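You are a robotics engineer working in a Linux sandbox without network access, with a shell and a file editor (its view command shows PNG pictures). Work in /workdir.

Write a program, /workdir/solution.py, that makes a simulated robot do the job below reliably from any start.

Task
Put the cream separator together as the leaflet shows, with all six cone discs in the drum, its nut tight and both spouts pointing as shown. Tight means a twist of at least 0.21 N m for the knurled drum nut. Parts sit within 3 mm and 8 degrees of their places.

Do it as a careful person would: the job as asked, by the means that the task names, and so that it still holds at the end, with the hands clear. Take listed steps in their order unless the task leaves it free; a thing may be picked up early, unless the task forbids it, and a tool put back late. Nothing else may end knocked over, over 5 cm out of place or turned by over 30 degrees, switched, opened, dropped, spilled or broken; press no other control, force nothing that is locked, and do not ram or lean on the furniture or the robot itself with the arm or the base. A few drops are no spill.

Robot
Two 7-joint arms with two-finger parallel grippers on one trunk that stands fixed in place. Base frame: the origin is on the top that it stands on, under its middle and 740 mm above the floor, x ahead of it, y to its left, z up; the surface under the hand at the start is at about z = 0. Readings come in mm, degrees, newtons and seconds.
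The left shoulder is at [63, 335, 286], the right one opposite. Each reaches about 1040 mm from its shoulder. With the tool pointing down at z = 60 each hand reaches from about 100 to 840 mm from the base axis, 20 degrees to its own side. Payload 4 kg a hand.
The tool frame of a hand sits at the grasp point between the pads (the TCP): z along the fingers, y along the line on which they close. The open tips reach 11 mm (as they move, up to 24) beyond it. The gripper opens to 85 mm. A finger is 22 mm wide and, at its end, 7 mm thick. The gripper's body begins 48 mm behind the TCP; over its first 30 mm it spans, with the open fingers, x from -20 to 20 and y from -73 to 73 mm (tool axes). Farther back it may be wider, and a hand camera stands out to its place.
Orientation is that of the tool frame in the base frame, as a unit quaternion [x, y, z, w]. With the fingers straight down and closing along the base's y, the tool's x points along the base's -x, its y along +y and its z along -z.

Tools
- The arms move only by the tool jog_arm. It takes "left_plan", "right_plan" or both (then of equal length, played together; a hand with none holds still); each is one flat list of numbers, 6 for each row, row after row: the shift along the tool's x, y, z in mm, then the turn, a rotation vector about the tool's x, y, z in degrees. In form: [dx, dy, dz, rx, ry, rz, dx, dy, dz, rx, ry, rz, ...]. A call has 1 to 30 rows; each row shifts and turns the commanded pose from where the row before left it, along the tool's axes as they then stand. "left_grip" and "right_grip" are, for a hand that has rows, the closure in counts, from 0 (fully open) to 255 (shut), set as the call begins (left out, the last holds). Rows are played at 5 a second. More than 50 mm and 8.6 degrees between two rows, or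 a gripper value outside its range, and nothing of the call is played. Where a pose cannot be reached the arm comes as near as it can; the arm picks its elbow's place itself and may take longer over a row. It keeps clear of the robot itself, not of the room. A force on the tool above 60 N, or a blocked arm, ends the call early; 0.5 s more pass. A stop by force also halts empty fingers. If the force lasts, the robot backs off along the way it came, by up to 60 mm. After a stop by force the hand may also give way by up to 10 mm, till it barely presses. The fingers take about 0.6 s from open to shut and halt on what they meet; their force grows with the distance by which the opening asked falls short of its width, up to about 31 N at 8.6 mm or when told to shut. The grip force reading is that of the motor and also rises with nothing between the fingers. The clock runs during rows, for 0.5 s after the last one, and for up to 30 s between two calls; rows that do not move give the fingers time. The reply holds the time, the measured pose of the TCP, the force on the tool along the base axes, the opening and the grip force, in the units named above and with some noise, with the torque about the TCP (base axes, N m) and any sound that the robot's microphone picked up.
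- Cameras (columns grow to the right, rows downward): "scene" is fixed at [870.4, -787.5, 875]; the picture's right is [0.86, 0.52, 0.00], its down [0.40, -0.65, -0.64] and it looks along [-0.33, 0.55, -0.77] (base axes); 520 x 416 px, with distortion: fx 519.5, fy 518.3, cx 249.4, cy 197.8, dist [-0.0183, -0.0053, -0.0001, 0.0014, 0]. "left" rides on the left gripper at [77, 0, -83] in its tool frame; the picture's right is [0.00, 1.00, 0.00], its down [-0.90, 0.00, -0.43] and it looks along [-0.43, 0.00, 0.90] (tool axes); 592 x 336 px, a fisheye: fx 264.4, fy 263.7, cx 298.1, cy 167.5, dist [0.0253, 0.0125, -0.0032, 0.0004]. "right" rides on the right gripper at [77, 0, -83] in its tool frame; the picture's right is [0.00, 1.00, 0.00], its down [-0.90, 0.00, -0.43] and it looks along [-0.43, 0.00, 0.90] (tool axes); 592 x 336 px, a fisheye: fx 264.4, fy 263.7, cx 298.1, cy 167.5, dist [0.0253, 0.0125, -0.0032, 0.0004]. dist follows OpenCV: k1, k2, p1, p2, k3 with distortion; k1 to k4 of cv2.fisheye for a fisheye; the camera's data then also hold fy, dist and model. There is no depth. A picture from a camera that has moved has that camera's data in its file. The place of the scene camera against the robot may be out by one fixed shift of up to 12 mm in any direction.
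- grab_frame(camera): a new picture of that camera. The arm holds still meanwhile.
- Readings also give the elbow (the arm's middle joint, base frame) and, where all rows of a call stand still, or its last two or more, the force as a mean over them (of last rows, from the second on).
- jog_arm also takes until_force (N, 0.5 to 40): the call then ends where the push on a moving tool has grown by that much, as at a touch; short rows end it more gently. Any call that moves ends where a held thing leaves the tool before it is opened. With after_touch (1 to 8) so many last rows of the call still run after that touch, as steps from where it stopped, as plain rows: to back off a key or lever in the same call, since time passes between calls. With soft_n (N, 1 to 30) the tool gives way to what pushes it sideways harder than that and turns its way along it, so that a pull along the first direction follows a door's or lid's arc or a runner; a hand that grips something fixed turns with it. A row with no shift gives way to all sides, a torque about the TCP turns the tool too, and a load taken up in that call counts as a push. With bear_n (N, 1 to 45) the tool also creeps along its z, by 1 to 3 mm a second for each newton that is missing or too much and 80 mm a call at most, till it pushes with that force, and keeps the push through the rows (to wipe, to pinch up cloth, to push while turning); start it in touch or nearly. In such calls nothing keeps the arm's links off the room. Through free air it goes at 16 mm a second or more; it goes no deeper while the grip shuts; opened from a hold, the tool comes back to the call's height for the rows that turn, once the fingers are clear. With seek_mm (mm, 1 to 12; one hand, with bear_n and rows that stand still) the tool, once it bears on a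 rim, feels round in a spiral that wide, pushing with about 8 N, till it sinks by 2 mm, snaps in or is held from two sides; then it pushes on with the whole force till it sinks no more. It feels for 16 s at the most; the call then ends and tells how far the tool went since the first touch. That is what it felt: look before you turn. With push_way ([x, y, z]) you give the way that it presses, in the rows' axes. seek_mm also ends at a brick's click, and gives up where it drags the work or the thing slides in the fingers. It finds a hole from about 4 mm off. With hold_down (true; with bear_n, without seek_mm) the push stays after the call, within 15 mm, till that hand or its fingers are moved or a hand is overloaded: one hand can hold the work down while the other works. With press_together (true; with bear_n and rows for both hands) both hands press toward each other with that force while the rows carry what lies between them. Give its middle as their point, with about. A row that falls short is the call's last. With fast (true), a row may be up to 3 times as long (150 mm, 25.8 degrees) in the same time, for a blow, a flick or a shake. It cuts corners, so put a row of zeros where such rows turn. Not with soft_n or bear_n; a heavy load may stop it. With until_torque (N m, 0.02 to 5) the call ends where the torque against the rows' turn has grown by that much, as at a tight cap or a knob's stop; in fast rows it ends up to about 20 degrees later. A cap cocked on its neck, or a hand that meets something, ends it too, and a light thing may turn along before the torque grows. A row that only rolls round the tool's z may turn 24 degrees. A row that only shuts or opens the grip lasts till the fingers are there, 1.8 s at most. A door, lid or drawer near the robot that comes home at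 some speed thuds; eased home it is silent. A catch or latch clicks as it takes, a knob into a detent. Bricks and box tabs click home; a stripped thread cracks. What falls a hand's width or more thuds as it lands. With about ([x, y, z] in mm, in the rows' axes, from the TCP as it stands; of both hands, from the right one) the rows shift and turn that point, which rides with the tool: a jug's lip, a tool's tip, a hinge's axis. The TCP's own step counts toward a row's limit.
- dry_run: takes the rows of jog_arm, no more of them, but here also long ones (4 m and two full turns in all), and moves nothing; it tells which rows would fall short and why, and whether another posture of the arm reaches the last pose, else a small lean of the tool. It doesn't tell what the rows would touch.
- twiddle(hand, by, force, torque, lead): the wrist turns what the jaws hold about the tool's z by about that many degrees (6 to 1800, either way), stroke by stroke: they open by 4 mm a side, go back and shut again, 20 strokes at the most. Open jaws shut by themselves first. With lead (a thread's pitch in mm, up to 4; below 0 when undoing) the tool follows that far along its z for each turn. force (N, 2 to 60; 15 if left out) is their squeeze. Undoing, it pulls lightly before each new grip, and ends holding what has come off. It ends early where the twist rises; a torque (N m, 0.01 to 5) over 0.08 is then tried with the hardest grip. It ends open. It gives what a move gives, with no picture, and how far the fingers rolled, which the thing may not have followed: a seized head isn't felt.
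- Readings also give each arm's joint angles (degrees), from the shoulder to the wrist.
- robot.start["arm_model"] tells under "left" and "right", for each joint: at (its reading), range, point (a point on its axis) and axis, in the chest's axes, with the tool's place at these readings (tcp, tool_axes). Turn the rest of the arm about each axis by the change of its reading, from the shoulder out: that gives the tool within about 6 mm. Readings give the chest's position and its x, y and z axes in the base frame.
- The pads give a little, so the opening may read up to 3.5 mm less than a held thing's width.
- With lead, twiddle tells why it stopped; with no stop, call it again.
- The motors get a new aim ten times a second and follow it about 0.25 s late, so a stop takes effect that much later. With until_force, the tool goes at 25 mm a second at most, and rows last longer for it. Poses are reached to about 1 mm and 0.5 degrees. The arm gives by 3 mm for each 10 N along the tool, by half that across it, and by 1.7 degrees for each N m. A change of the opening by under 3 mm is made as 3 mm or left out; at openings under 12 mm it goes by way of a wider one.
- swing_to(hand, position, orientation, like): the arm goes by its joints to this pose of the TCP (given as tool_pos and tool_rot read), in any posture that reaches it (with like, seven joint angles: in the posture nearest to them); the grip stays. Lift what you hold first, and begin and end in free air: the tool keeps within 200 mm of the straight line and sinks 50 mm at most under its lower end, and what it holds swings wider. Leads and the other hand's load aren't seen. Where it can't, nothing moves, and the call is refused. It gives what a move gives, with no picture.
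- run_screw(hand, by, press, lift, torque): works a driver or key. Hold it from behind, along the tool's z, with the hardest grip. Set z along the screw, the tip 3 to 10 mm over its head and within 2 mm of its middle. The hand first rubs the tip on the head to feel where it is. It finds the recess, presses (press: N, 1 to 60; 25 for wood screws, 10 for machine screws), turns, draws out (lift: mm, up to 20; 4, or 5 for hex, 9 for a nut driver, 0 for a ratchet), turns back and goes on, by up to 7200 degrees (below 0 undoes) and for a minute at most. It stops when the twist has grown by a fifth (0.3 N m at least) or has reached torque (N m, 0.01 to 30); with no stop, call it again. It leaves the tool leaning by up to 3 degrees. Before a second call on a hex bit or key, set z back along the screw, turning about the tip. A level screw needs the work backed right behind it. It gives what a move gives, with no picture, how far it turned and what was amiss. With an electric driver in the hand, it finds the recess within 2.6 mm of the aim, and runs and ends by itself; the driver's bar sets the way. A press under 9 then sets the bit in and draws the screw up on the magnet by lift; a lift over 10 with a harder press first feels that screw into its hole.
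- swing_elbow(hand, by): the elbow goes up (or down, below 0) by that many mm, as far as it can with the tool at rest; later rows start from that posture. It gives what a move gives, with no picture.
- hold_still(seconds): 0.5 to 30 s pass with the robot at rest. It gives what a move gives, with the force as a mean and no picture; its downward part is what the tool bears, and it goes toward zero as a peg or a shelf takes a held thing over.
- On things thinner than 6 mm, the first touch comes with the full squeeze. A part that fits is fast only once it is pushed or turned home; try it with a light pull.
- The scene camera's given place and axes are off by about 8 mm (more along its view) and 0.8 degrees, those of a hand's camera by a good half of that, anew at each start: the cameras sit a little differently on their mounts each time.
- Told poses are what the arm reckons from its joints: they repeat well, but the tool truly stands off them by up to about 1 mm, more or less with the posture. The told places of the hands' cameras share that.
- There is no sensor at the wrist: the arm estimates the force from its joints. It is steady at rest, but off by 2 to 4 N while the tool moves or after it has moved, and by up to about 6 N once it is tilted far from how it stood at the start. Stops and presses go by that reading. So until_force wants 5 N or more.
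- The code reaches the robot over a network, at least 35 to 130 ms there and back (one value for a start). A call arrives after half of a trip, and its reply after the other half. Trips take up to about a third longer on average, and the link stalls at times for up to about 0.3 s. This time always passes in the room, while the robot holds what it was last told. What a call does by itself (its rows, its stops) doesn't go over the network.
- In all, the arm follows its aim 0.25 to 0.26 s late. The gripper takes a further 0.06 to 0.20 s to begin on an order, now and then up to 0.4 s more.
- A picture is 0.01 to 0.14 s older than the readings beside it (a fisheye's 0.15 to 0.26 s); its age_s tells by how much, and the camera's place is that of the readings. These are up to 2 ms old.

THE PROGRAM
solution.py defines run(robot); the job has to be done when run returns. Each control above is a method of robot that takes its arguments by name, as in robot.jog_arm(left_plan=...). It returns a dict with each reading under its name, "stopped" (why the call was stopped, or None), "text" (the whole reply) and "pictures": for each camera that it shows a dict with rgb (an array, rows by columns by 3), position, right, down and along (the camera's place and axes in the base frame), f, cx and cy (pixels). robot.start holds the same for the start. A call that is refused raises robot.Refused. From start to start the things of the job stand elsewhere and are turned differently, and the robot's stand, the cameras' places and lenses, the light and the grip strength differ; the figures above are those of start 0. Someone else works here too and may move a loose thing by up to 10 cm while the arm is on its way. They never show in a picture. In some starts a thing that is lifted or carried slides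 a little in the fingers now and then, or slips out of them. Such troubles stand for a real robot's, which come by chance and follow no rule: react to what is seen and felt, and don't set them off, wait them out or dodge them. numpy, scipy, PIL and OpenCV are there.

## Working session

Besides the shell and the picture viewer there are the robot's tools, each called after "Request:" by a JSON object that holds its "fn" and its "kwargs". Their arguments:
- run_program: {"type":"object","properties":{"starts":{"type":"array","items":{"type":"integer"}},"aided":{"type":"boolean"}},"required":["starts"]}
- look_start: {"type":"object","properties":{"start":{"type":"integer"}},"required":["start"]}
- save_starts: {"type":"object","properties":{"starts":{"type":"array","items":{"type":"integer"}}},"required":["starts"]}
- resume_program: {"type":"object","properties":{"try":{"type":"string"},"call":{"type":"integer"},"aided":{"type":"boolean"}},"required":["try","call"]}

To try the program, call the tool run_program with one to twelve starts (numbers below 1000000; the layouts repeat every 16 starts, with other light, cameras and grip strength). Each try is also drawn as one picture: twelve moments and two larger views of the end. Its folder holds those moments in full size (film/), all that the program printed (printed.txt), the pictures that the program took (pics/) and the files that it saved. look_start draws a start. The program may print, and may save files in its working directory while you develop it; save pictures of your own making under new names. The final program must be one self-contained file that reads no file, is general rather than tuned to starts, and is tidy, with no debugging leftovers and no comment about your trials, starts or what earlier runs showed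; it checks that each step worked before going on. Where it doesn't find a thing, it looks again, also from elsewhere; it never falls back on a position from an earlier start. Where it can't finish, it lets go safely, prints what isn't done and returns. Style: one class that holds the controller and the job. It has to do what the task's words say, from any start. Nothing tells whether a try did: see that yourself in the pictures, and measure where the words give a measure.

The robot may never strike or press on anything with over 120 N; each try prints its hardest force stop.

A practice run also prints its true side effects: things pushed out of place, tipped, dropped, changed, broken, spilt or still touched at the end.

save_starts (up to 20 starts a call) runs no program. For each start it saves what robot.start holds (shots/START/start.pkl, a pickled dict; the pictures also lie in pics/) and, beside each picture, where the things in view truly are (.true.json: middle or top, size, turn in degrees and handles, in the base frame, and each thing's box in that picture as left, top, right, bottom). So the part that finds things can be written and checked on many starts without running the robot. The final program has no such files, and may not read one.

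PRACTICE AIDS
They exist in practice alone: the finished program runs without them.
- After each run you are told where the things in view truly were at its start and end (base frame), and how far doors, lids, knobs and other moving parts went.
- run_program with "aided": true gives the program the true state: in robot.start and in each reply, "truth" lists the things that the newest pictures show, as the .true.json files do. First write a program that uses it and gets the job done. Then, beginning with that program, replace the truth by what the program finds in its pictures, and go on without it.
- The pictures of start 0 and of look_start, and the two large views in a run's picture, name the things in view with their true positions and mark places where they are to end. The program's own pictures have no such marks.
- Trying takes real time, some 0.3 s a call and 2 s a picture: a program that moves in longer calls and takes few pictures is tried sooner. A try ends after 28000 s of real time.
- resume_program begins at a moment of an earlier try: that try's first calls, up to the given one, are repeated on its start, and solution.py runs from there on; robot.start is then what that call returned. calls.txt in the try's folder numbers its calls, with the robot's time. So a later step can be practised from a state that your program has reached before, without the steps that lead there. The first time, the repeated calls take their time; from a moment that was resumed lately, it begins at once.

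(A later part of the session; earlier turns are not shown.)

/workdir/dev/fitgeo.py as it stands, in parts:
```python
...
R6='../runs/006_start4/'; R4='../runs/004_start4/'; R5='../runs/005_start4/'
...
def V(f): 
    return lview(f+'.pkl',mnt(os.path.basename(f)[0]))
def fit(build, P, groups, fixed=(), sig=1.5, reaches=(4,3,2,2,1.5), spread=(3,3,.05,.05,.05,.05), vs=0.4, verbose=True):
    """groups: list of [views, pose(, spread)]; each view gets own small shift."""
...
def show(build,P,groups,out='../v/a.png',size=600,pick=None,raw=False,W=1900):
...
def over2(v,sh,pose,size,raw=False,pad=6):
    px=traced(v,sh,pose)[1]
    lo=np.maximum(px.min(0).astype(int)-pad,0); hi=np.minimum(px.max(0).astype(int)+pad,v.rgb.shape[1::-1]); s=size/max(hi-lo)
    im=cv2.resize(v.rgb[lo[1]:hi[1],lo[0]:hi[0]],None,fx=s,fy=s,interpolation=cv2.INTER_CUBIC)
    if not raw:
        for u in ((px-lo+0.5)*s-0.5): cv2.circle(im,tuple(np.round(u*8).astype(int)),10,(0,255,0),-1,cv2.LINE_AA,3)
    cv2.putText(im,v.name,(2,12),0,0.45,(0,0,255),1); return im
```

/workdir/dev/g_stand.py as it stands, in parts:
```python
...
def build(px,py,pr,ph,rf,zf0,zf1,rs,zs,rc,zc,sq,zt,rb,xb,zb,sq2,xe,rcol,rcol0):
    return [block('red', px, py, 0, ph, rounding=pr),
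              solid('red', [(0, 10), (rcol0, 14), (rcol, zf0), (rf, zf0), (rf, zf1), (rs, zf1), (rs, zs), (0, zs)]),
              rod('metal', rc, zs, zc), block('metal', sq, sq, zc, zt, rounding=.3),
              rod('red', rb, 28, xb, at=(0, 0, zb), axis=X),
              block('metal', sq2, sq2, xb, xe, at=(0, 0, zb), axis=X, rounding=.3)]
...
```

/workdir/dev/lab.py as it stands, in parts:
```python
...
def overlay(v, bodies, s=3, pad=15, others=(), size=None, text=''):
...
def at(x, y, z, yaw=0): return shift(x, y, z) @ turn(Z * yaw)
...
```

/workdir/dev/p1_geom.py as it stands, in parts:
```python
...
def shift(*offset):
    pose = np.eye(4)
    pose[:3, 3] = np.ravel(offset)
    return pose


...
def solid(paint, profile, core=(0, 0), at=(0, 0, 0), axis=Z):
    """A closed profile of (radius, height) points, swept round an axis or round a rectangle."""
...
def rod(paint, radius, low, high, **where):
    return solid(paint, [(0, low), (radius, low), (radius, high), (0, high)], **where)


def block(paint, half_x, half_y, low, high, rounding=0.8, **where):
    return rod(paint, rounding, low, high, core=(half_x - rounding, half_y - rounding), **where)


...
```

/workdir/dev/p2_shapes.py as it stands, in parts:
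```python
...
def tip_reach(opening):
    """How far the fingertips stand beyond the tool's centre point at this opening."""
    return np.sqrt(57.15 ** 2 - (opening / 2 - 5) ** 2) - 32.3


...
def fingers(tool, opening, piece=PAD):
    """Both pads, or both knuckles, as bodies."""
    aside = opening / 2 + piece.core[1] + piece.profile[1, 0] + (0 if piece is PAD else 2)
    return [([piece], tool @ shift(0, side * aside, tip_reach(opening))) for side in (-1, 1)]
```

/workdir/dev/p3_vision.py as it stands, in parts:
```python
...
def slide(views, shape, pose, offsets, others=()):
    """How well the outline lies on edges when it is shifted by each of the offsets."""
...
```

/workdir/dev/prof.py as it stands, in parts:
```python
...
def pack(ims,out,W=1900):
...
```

View /workdir/v/a.png

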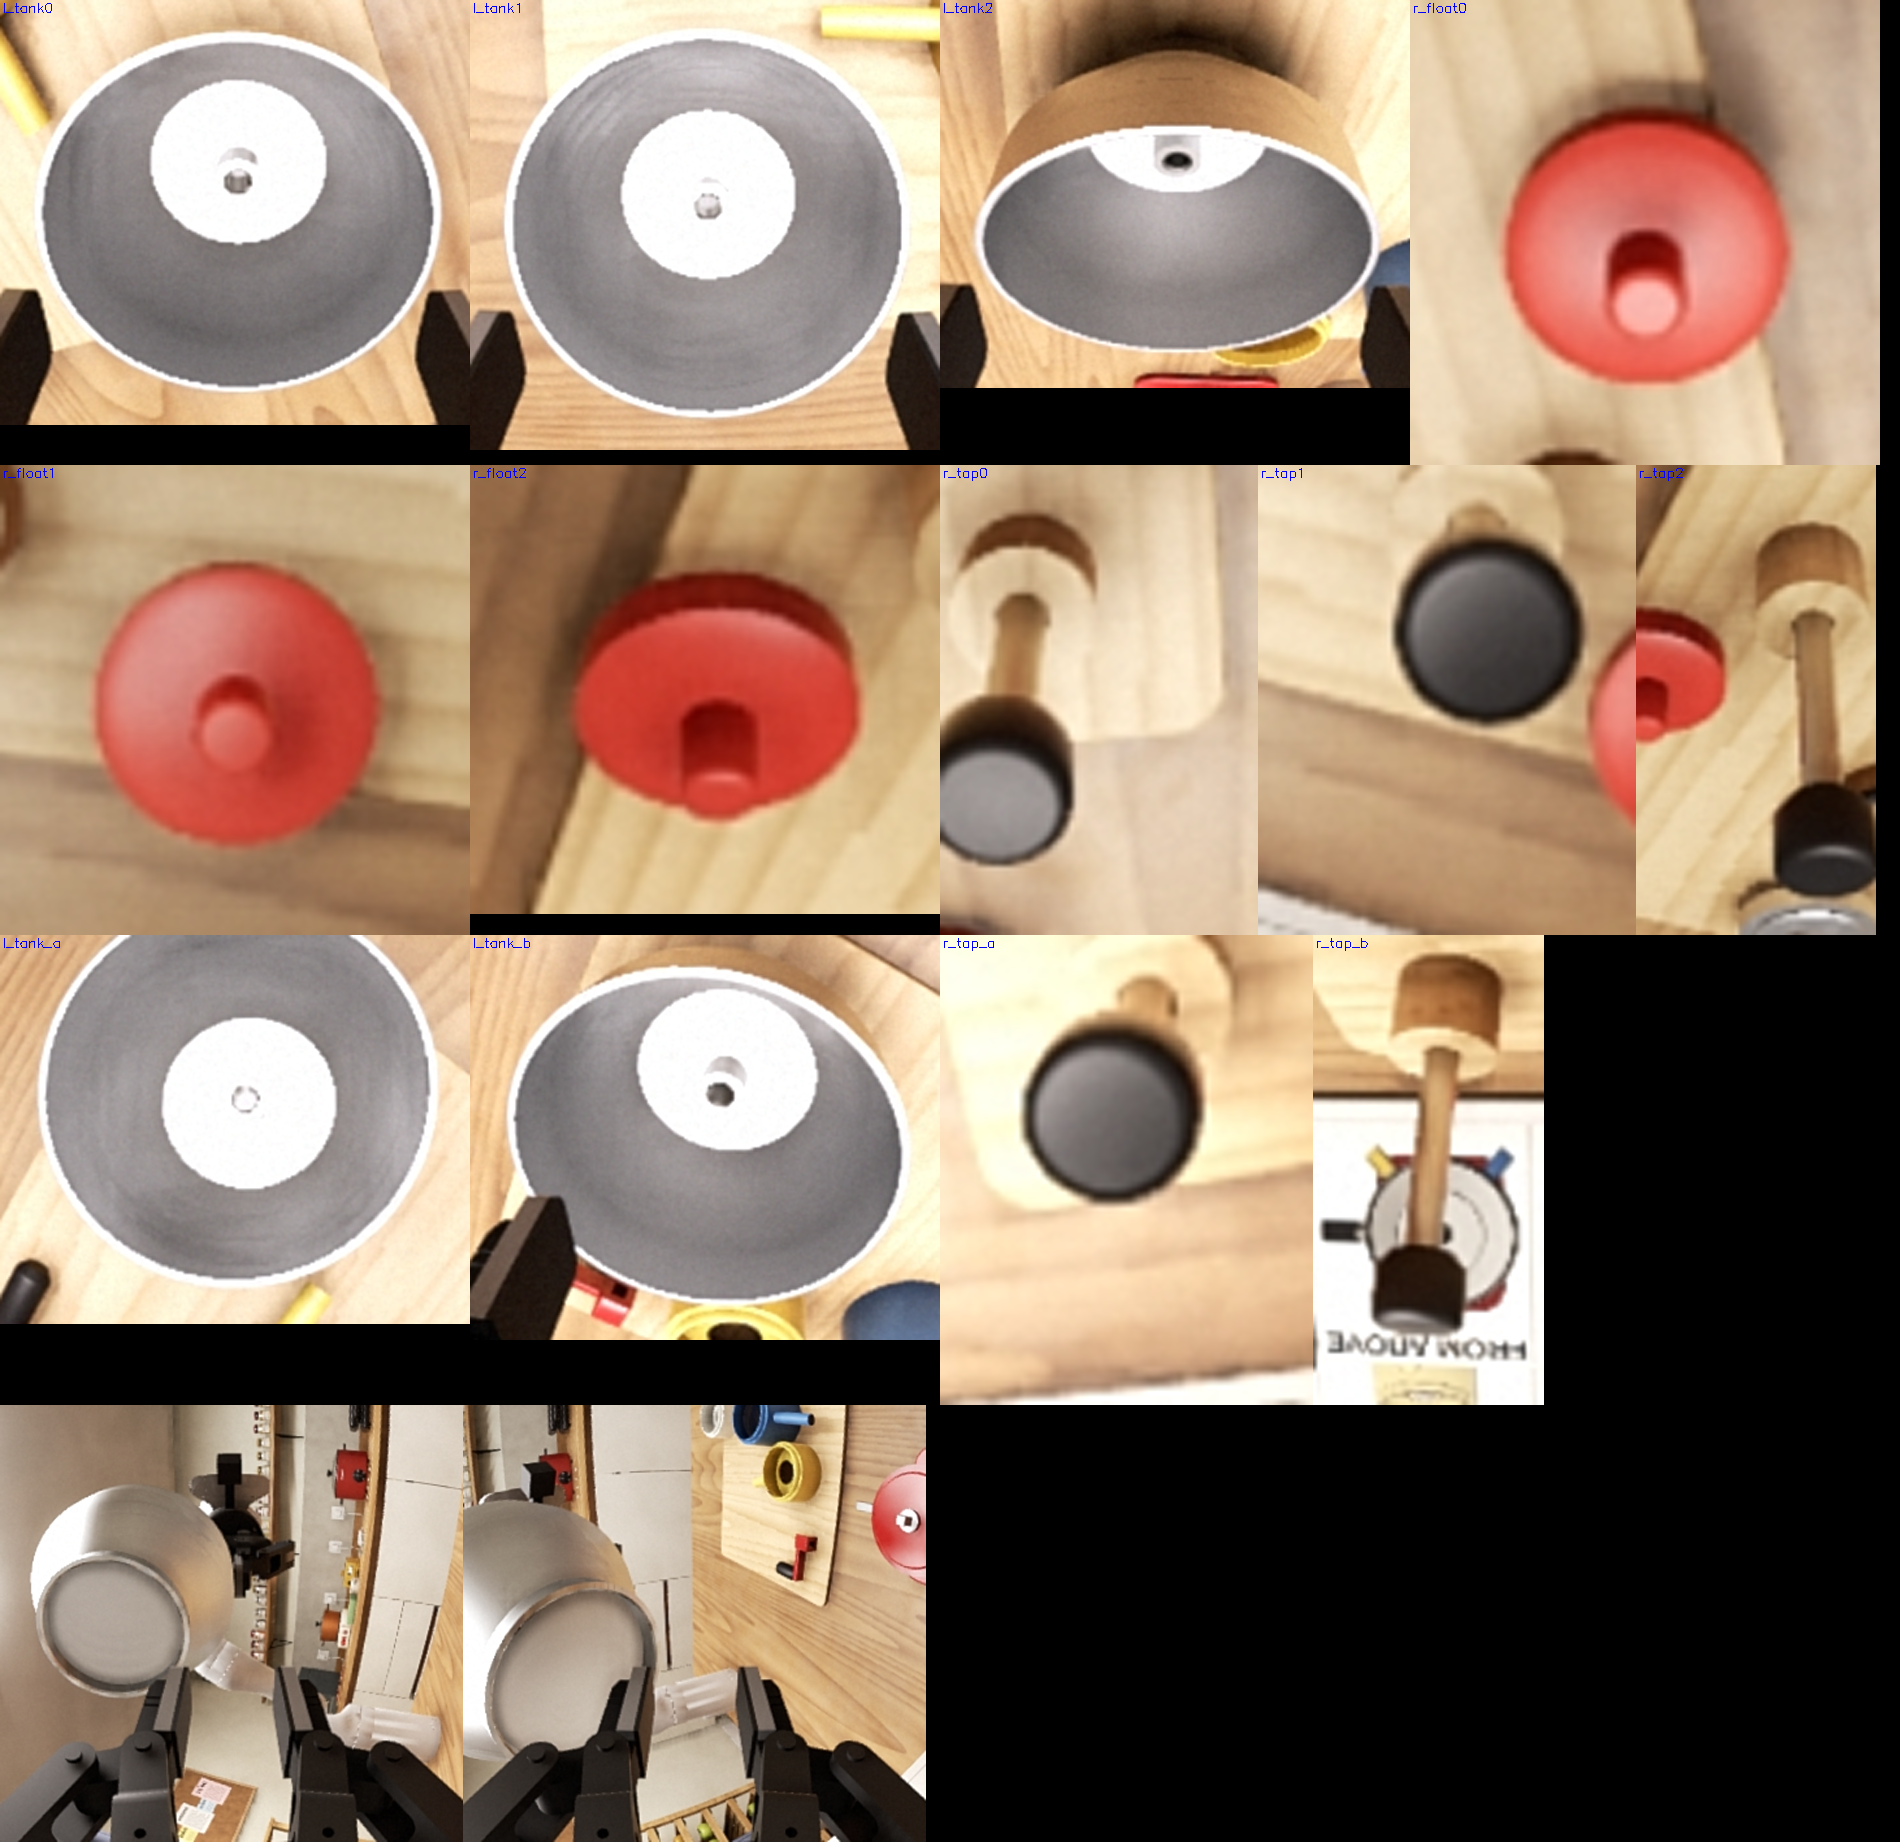

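```bash
cd /workdir/dev; cat > g_rest.py <<'EOF'
from fitgeo import *
ims=[]
def go(build,P,G,fixed=(),pick=None,size=420,n=2,**k):
    for i in range(n): P=fit(build,P,G,fixed=fixed,vs=.6,verbose=i==n-1,reaches=(4,3,2,1.5),**k)
    vs=[(v,g[1]) for g in G for v in g[0]]
    for i in pick: v,p=vs[i]; ims.append(over2(v,build(**P),shift(v.d)@p,size))
L=lambda n,*a:[V(R6+f'{n}{i}') for i in range(3)]+[V(R4+x) for x in a]
def b(R,ri,H,rk,zk,r0,z0,rf,zf,rt,rh,zt): return [solid('metal',[(40.3,0),(r0,0),(r0,z0),(rk,zk),(R,H),(ri,H),(rk-2.5,zk+1),(rf,zf),(rt,zf),(rt,zt),(rh,zt),(rh,zf),(0,zf),(0,zf-3),(40.3,zf-3)])]
go(b,dict(R=72,ri=69.5,H=85,rk=66,zk=50,r0=43.5,z0=10,rf=39,zf=13,rt=8,rh=5,zt=28),[[L('l_tank','l_tank_a','l_tank_b','l_all_b'),at(446,314,10)]],pick=[0,2,4,5],n=3)
def b(R,z1,z2,rk,H): return [solid('red',[(0,0),(R,0),(R,z1),(rk,z2),(rk,H),(0,H)])]
go(b,dict(R=22,z1=10,z2=12,rk=6,H=28),[[L('r_float'),at(410,-288,10)]],pick=[0,2])
def b(R,z0,H,r): return [solid('black',[(0,z0),(R,z0),(R,H-1.5),(R-1.5,H),(0,H)]),rod('metal',r,20,z0)]
vs=L('r_tap','r_tap_a','r_tap_b')
offs=np.array([(x,y,z) for x in np.arange(-12,12) for y in np.arange(-12,12) for z in range(-6,12,2)],float); s=slide(vs,b(11,72,90,4.5)[:1],at(420,-236,10),offs); print(offs[s.argmax()],s.max())
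go(b,dict(R=11,z0=72,H=90,r=4.5),[[vs,shift(offs[s.argmax()])@at(420,-236,10),(3,3,.3,3,3,.05)]],pick=[0,2,3,4],n=3)
def b(R,H): return [rod('w',R,0,H)]
vs=L('r_tap','r_tap_a','r_tap_b')
go(b,dict(R=15,H=18),[[vs,at(420,-236,10)]],pick=[2],n=3)
pack(ims,'../v/a.png')
EOF
time python3 g_rest.py
```

```text
support 0.606 R=70.92 ri=70.91 H=83.66 rk=65.16 zk=50.67 r0=44.42 z0=8.96 rf=42.17 zf=11.02 rt=6.80 rh=6.10 zt=28.53
   [446.06 314.32  10.  ] tilt 0.0 yaw 0.0  dview [0.21 0.18 0.05]
support 0.684 R=21.99 z1=10.84 z2=11.90 rk=5.05 H=27.14
   [ 410.78 -287.23   10.  ] tilt 0.0 yaw -0.0  dview [0.04 0.06 0.03]
[11.  0.  2.] 0.4691588961642822
support 0.625 R=10.63 z0=72.03 H=90.88 r=4.76
   [ 435.18 -236.68   12.01] tilt 0.3 yaw -0.0  dview [0.02 0.07 0.03]
support 0.119 R=15.10 H=18.13
   [ 420.95 -237.51   10.  ] tilt 0.0 yaw 0.0  dview [0.01 0.01 0.01]
real	0m5.506s
user	0m6.669s
sys	0m0.351s
```

View /workdir/v/a.png

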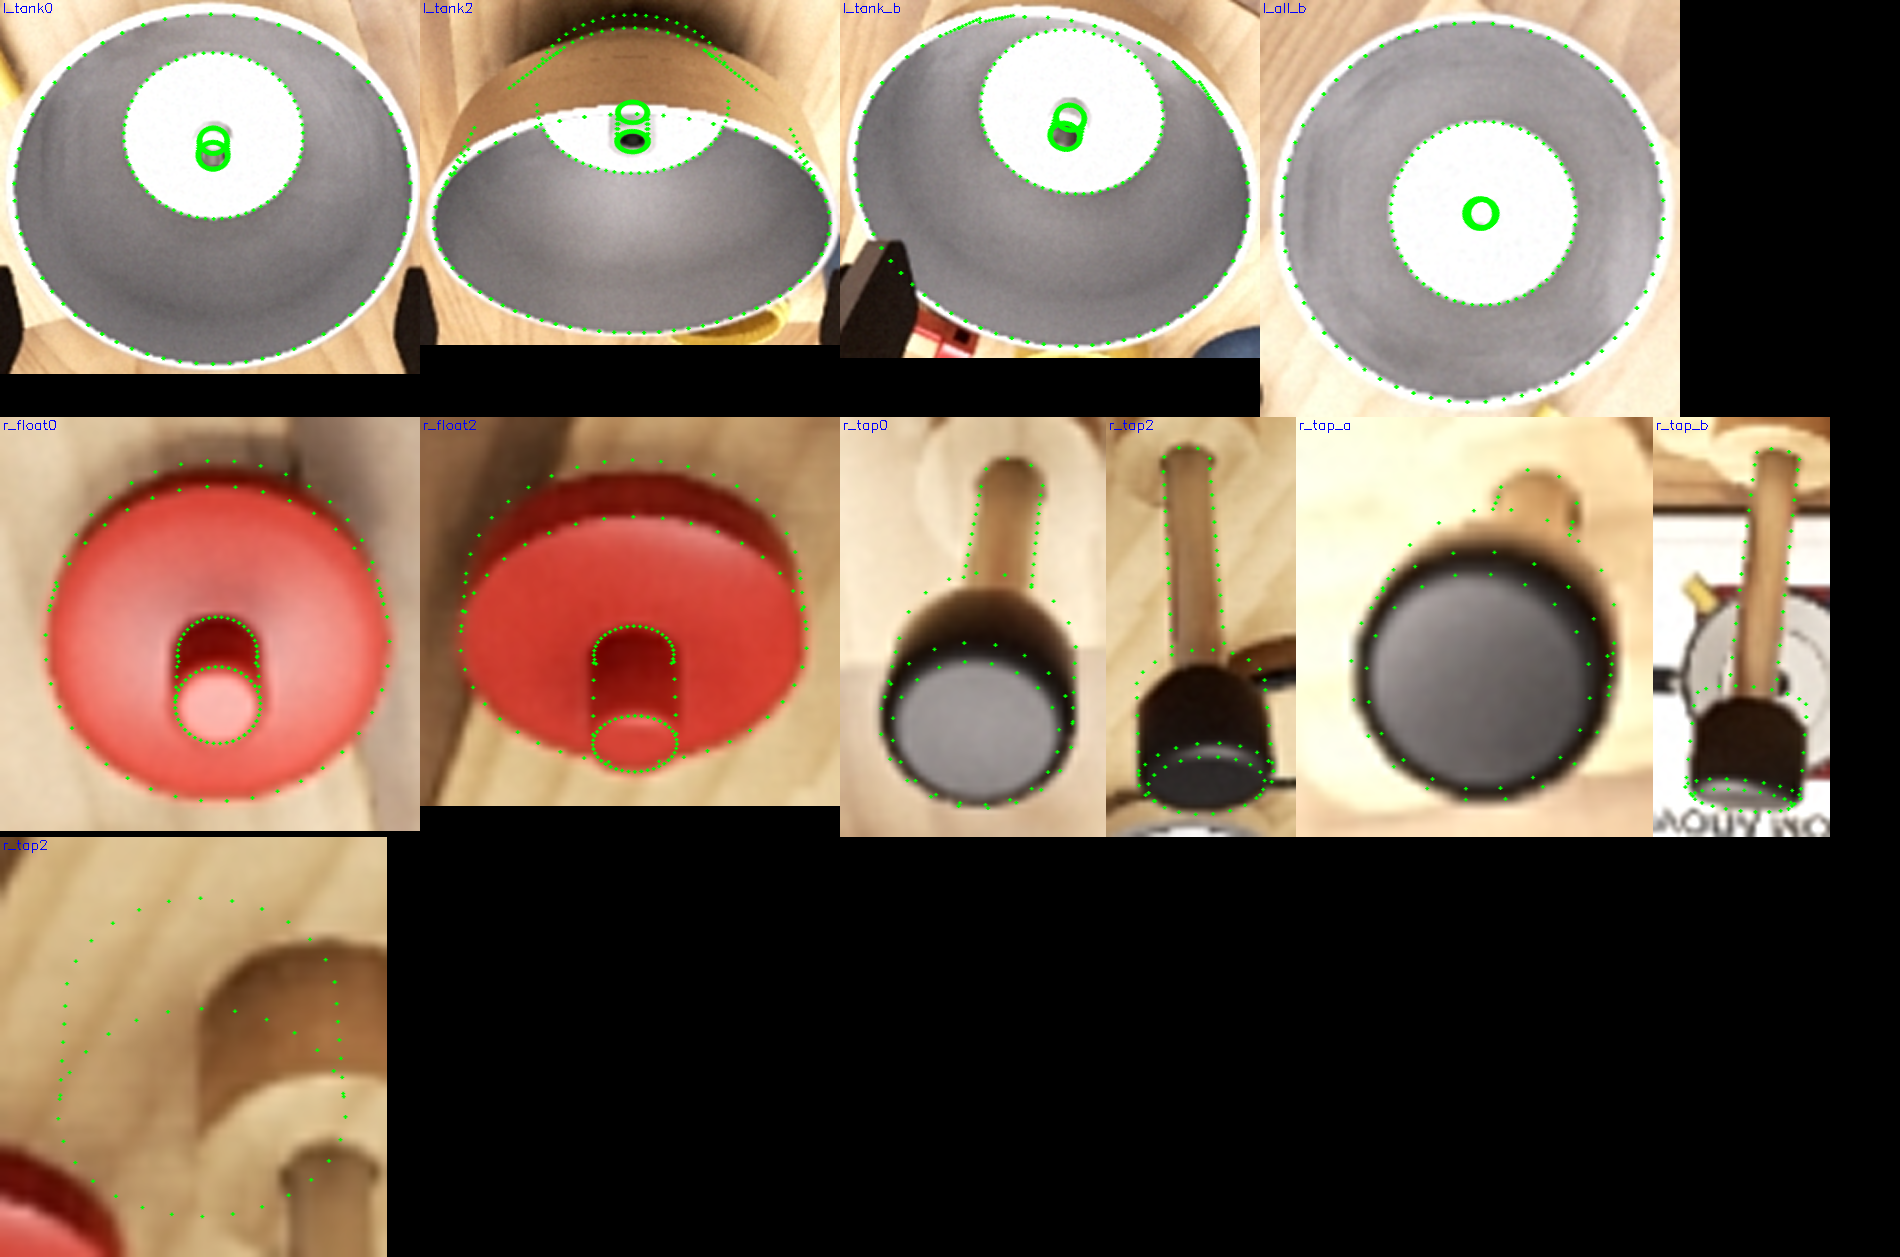

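```bash
cd /workdir/dev; cat > g_rest.py <<'EOF'
from fitgeo import *
ims=[]
def go(build,P,G,fixed=(),pick=None,size=420,n=2,reaches=(2,2,1.5),**k):
    for i in range(n): P=fit(build,P,G,fixed=fixed,vs=.6,verbose=i==n-1,reaches=reaches,**k)
    vs=[(v,g[1]) for g in G for v in g[0]]
    for i in pick: v,p=vs[i]; ims.append(over2(v,build(**P),shift(v.d)@p,size))
L=lambda n,*a:[V(R6+f'{n}{i}') for i in range(3)]+[V(R4+x) for x in a]
def b(R,ri,H,rk,zk,r0,z0,rf,zf,rt,rh,zt): return [solid('metal',[(40.3,0),(r0,0),(r0,z0),(rk,zk),(R,H),(ri,H),(rk-2.5,zk+1),(rf,zf),(0,zf),(0,zf-3),(40.3,zf-3)]),solid('metal',[(rh,zf),(rt,zf),(rt,zt),(rh,zt)])]
go(b,dict(R=74,ri=71.5,H=85,rk=69,zk=50,r0=44,z0=9,rf=42,zf=11,rt=9,rh=5.3,zt=28),[[L('l_tank','l_tank_a','l_tank_b','l_all_b'),at(446.06,314.32,10)]],pick=[0,2,4],n=3,size=600,fixed=('H',))
def b(R,z0,z1,z2,rk,H): return [solid('red',[(0,0),(R-3,0),(R,z0),(R,z1),(rk,z2),(rk,H-1),(rk-1,H),(0,H)])]
go(b,dict(R=22,z0=3,z1=10,z2=12,rk=6,H=28),[[L('r_float'),at(410.8,-287.2,10)]],pick=[0,2])
def b(R,z0,z1,H,r,c): return [solid('black',[(0,z0),(7,z0),(R,z1),(R,H-c),(R-c,H),(0,H)]),rod('metal',r,20,z0)]
go(b,dict(R=11,z0=74,z1=77,H=93,r=4.5,c=1.5),[[L('r_tap','r_tap_a','r_tap_b'),at(435.2,-236.7,10),(3,3,.05,1,1,.05)]],pick=[0,2,4],n=3)
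def b(R,H): return [rod('w',R,0,H)]
go(b,dict(R=15,H=20),[[L('r_tap','r_tap_a','r_tap_b'),at(435.2,-236.7,10)]],pick=[2],n=3,reaches=(4,3,2))
pack(ims,'../v/a.png')
ims=[]
for o in (0,10,25,40,55,70,85):
    v=V(R5+f'l_open{o}'); print(o,v.opening)
    v2=SimpleNamespace(**vars(v)); v2.hand_bodies=[]
    ims.append(overlay(v2,fingers(v.tool,v.opening),s=4,pad=10))
pack(ims,'../v/b.png')
EOF
time python3 g_rest.py
```

```text
support 0.625 R=74.12 ri=70.56 H=85.00 rk=69.90 zk=48.30 r0=43.60 z0=8.63 rf=42.10 zf=11.67 rt=10.08 rh=6.11 zt=28.90
   [446.03 314.5    9.98] tilt 0.0 yaw -0.0  dview [0.23 0.32 0.17]
support 0.701 R=22.11 z0=2.57 z1=10.82 z2=12.41 rk=5.37 H=27.99
   [ 410.79 -287.3    10.  ] tilt 0.0 yaw -0.0  dview [0.05 0.05 0.04]
support 0.670 R=10.73 z0=74.75 z1=77.68 H=92.74 r=4.68 c=1.97
   [ 435.14 -236.57   10.  ] tilt 0.2 yaw -0.0  dview [0.04 0.11 0.03]
support 0.599 R=14.19 H=21.80
   [ 435.25 -236.4    10.  ] tilt 0.0 yaw -0.0  dview [0.02 0.04 0.02]
0 0.0
10 10.6
25 25.1
40 40.3
55 55.1
70 70.3
85 85.1
real	0m3.718s
user	0m4.728s
sys	0m0.140s
```

View /workdir/v/a.png

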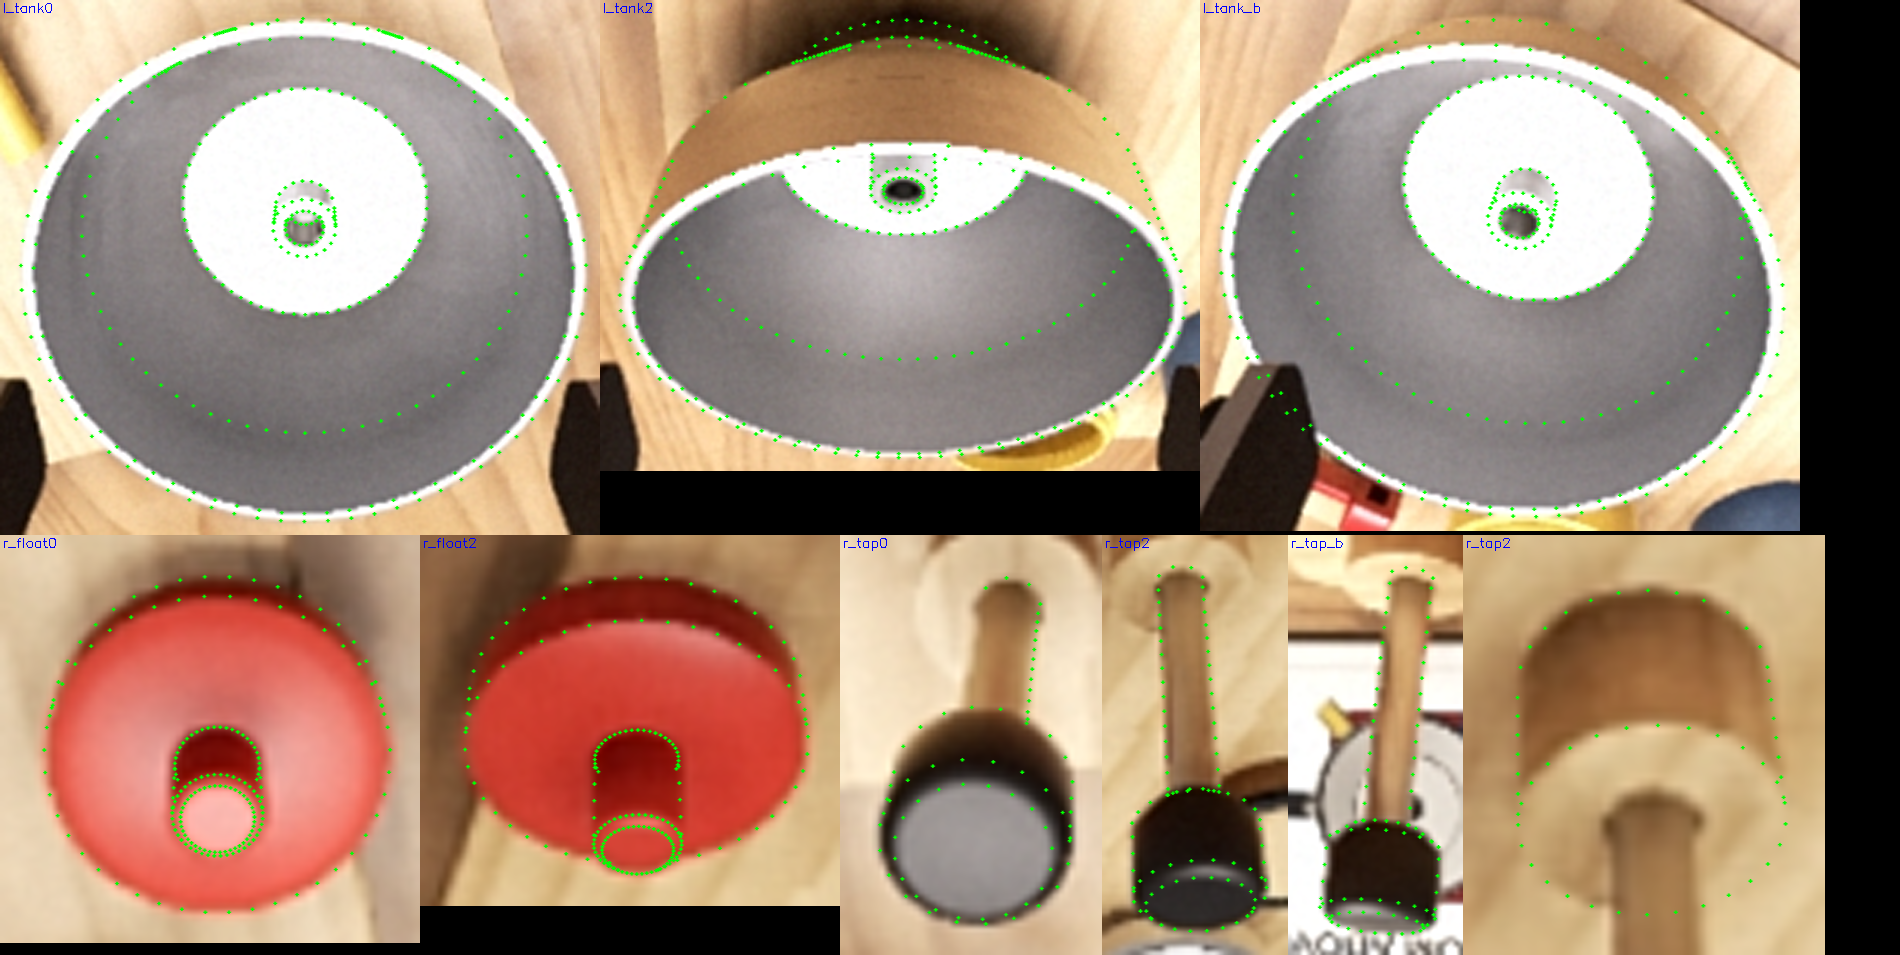

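View /workdir/v/b.png

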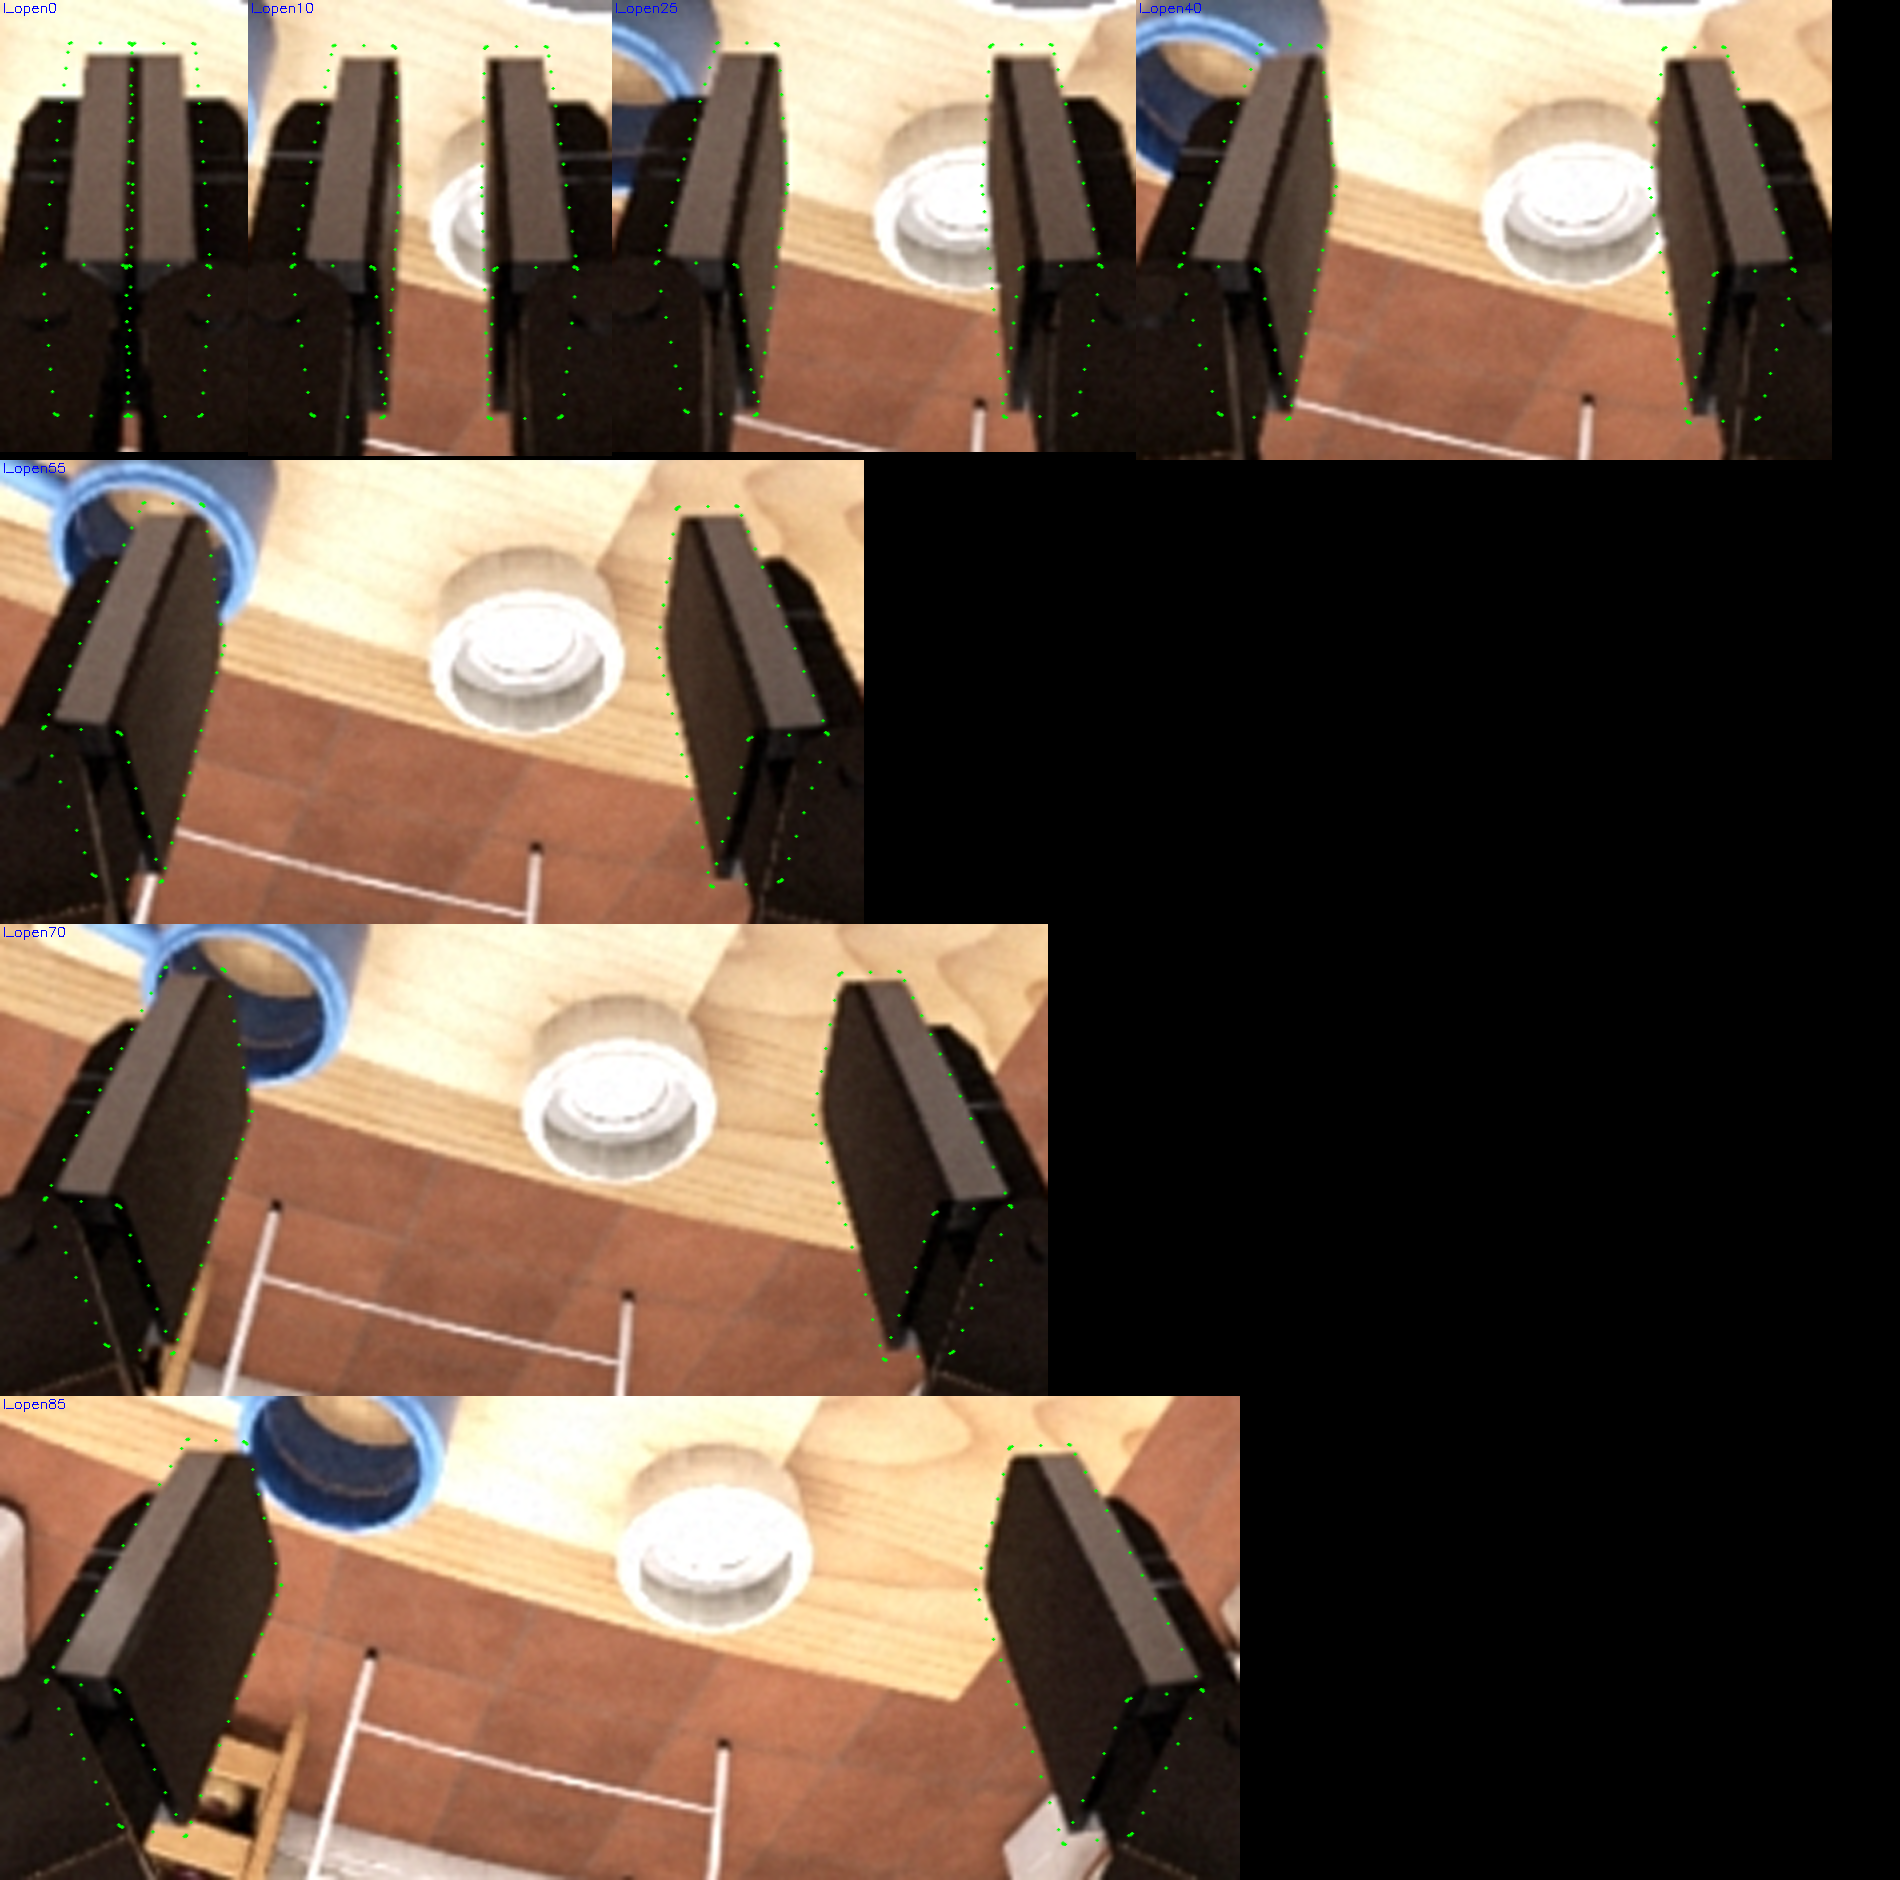

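```bash
cd /workdir/dev
cat > g_stand.py <<'EOF'
from fitgeo import *
def build(px,py,pr,ph,p0,rf,zf0,zf1,rs,zs,c,rc,zc,sq,zt,rb,xb,zb,sq2,xe,rcol,rcol0,zcol):
    return [solid('red',[(0,p0),(pr,p0),(pr,ph),(0,ph)],core=(px-pr,py-pr)),
              solid('red', [(0, 10), (rcol0, 10),(rcol+3,zcol-6),(rcol+1,zcol),(rcol,zcol+10), (rcol, zf0), (rf, zf0), (rf, zf1), (rs, zf1), (rs, zs-c),(rs-c,zs), (0, zs)]),
              rod('metal', rc, zs, zc), block('metal', sq, sq, zc, zt, rounding=.3),
              rod('red', rb, 28, xb, at=(0, 0, zb), axis=X),
              block('metal', sq2, sq2, xb, xe, at=(0, 0, zb), axis=X, rounding=.3)]
P=dict(px=58.5,py=74.5,pr=19,ph=10,p0=3,rf=46,zf0=93.6,zf1=99.7,rs=39.7,zs=105.5,c=1.2,rc=9,zc=111.7,sq=3.8,zt=123.5,rb=16,xb=50,zb=74.4,sq2=4.3,xe=82,rcol=31.5,rcol0=45,zcol=28)
vs=[V(R6+f'{h}_{k}{i}') for k in ('stand','cal') for h in 'rl' for i in range(3)]+[V(R4+f'r_stand_{c}') for c in 'abcde']+[V(R4+f'l_stand_{c}') for c in 'abcd']
G=[[vs,at(520.09,-85.87,0,90),(3,3,.1,.05,.05,2)]]
P=fit(build,P,G,vs=.7,fixed=('zcol',),reaches=(3,2,2,1.5))
P=fit(build,P,G,vs=.7,fixed=('zcol',),reaches=(2,2,1.5))
show(build,P,G,pick=[1,5,6],size=630)
# pads
def build(wx,th,tip,ln,gap):
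    return [block('black',wx,th/2,tip-ln,tip,rounding=.3,at=(0,s*(O/2+gap+th/2),tip_reach(O))) for s in(-1,1)]
for h,files,O in (('l',[R5+'l_open85',R6+'l_cal0',R6+'l_cal1',R6+'l_over0',R6+'l_over1'],85.2),('r',[R6+'r_cal0',R6+'r_cal1',R6+'r_cal2',R6+'r_over0',R6+'r_over1'],85.2),('l',[R5+'l_open55'],55.1),('l',[R5+'l_open25'],25.1),('l',[R5+'l_open10'],10.6)):
    vs=[V(f) for f in files]
    for v in vs: v.hand_bodies=[]
    G=[[[v],v.tool,[.001]*6] for v in vs]
    P=dict(wx=11,th=6.7,tip=-1.2,ln=36,gap=0)
    P=fit(build,P,G,vs=.001,reaches=(2,2,1.5),verbose=False); print(h,O,{k:round(x,2) for k,x in P.items()})
EOF
time python3 g_stand.py
```

```text
support 0.636 px=58.67 py=74.70 pr=21.62 ph=9.96 p0=2.27 rf=46.01 zf0=93.55 zf1=99.56 rs=39.62 zs=106.60 c=2.13 rc=9.10 zc=111.68 sq=3.70 zt=123.04 rb=15.99 xb=50.12 zb=74.36 sq2=4.29 xe=81.80 rcol=32.49 rcol0=44.69 zcol=28.00
   [ 5.2006e+02 -8.5880e+01  2.0000e-02] tilt 0.0 yaw 90.0  dview [0.17 0.21 0.23]
support 0.652 px=59.46 py=74.86 pr=24.07 ph=10.06 p0=3.01 rf=46.00 zf0=93.51 zf1=99.55 rs=39.61 zs=106.60 c=2.16 rc=9.09 zc=111.70 sq=3.70 zt=123.01 rb=16.00 xb=50.11 zb=74.30 sq2=4.31 xe=81.82 rcol=32.58 rcol0=44.69 zcol=28.00
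   [ 5.2007e+02 -8.5870e+01  5.0000e-02] tilt 0.0 yaw 90.0  dview [0.19 0.26 0.25]
l 85.2 {'wx': np.float64(10.86), 'th': np.float64(6.86), 'tip': np.float64(-1.28), 'ln': np.float64(34.86), 'gap': np.float64(0.45)}
r 85.2 {'wx': np.float64(11.21), 'th': np.float64(6.54), 'tip': np.float64(-0.24), 'ln': np.float64(36.62), 'gap': np.float64(0.28)}
l 55.1 {'wx': np.float64(10.83), 'th': np.float64(6.92), 'tip': np.float64(-1.21), 'ln': np.float64(35.33), 'gap': np.float64(0.33)}
l 25.1 {'wx': np.float64(10.77), 'th': np.float64(6.92), 'tip': np.float64(-1.37), 'ln': np.float64(35.57), 'gap': np.float64(0.18)}
l 10.6 {'wx': np.float64(10.66), 'th': np.float64(6.81), 'tip': np.float64(-1.27), 'ln': np.float64(35.49), 'gap': np.float64(-0.09)}
real	0m26.135s
user	0m26.771s
sys	0m0.993s
```

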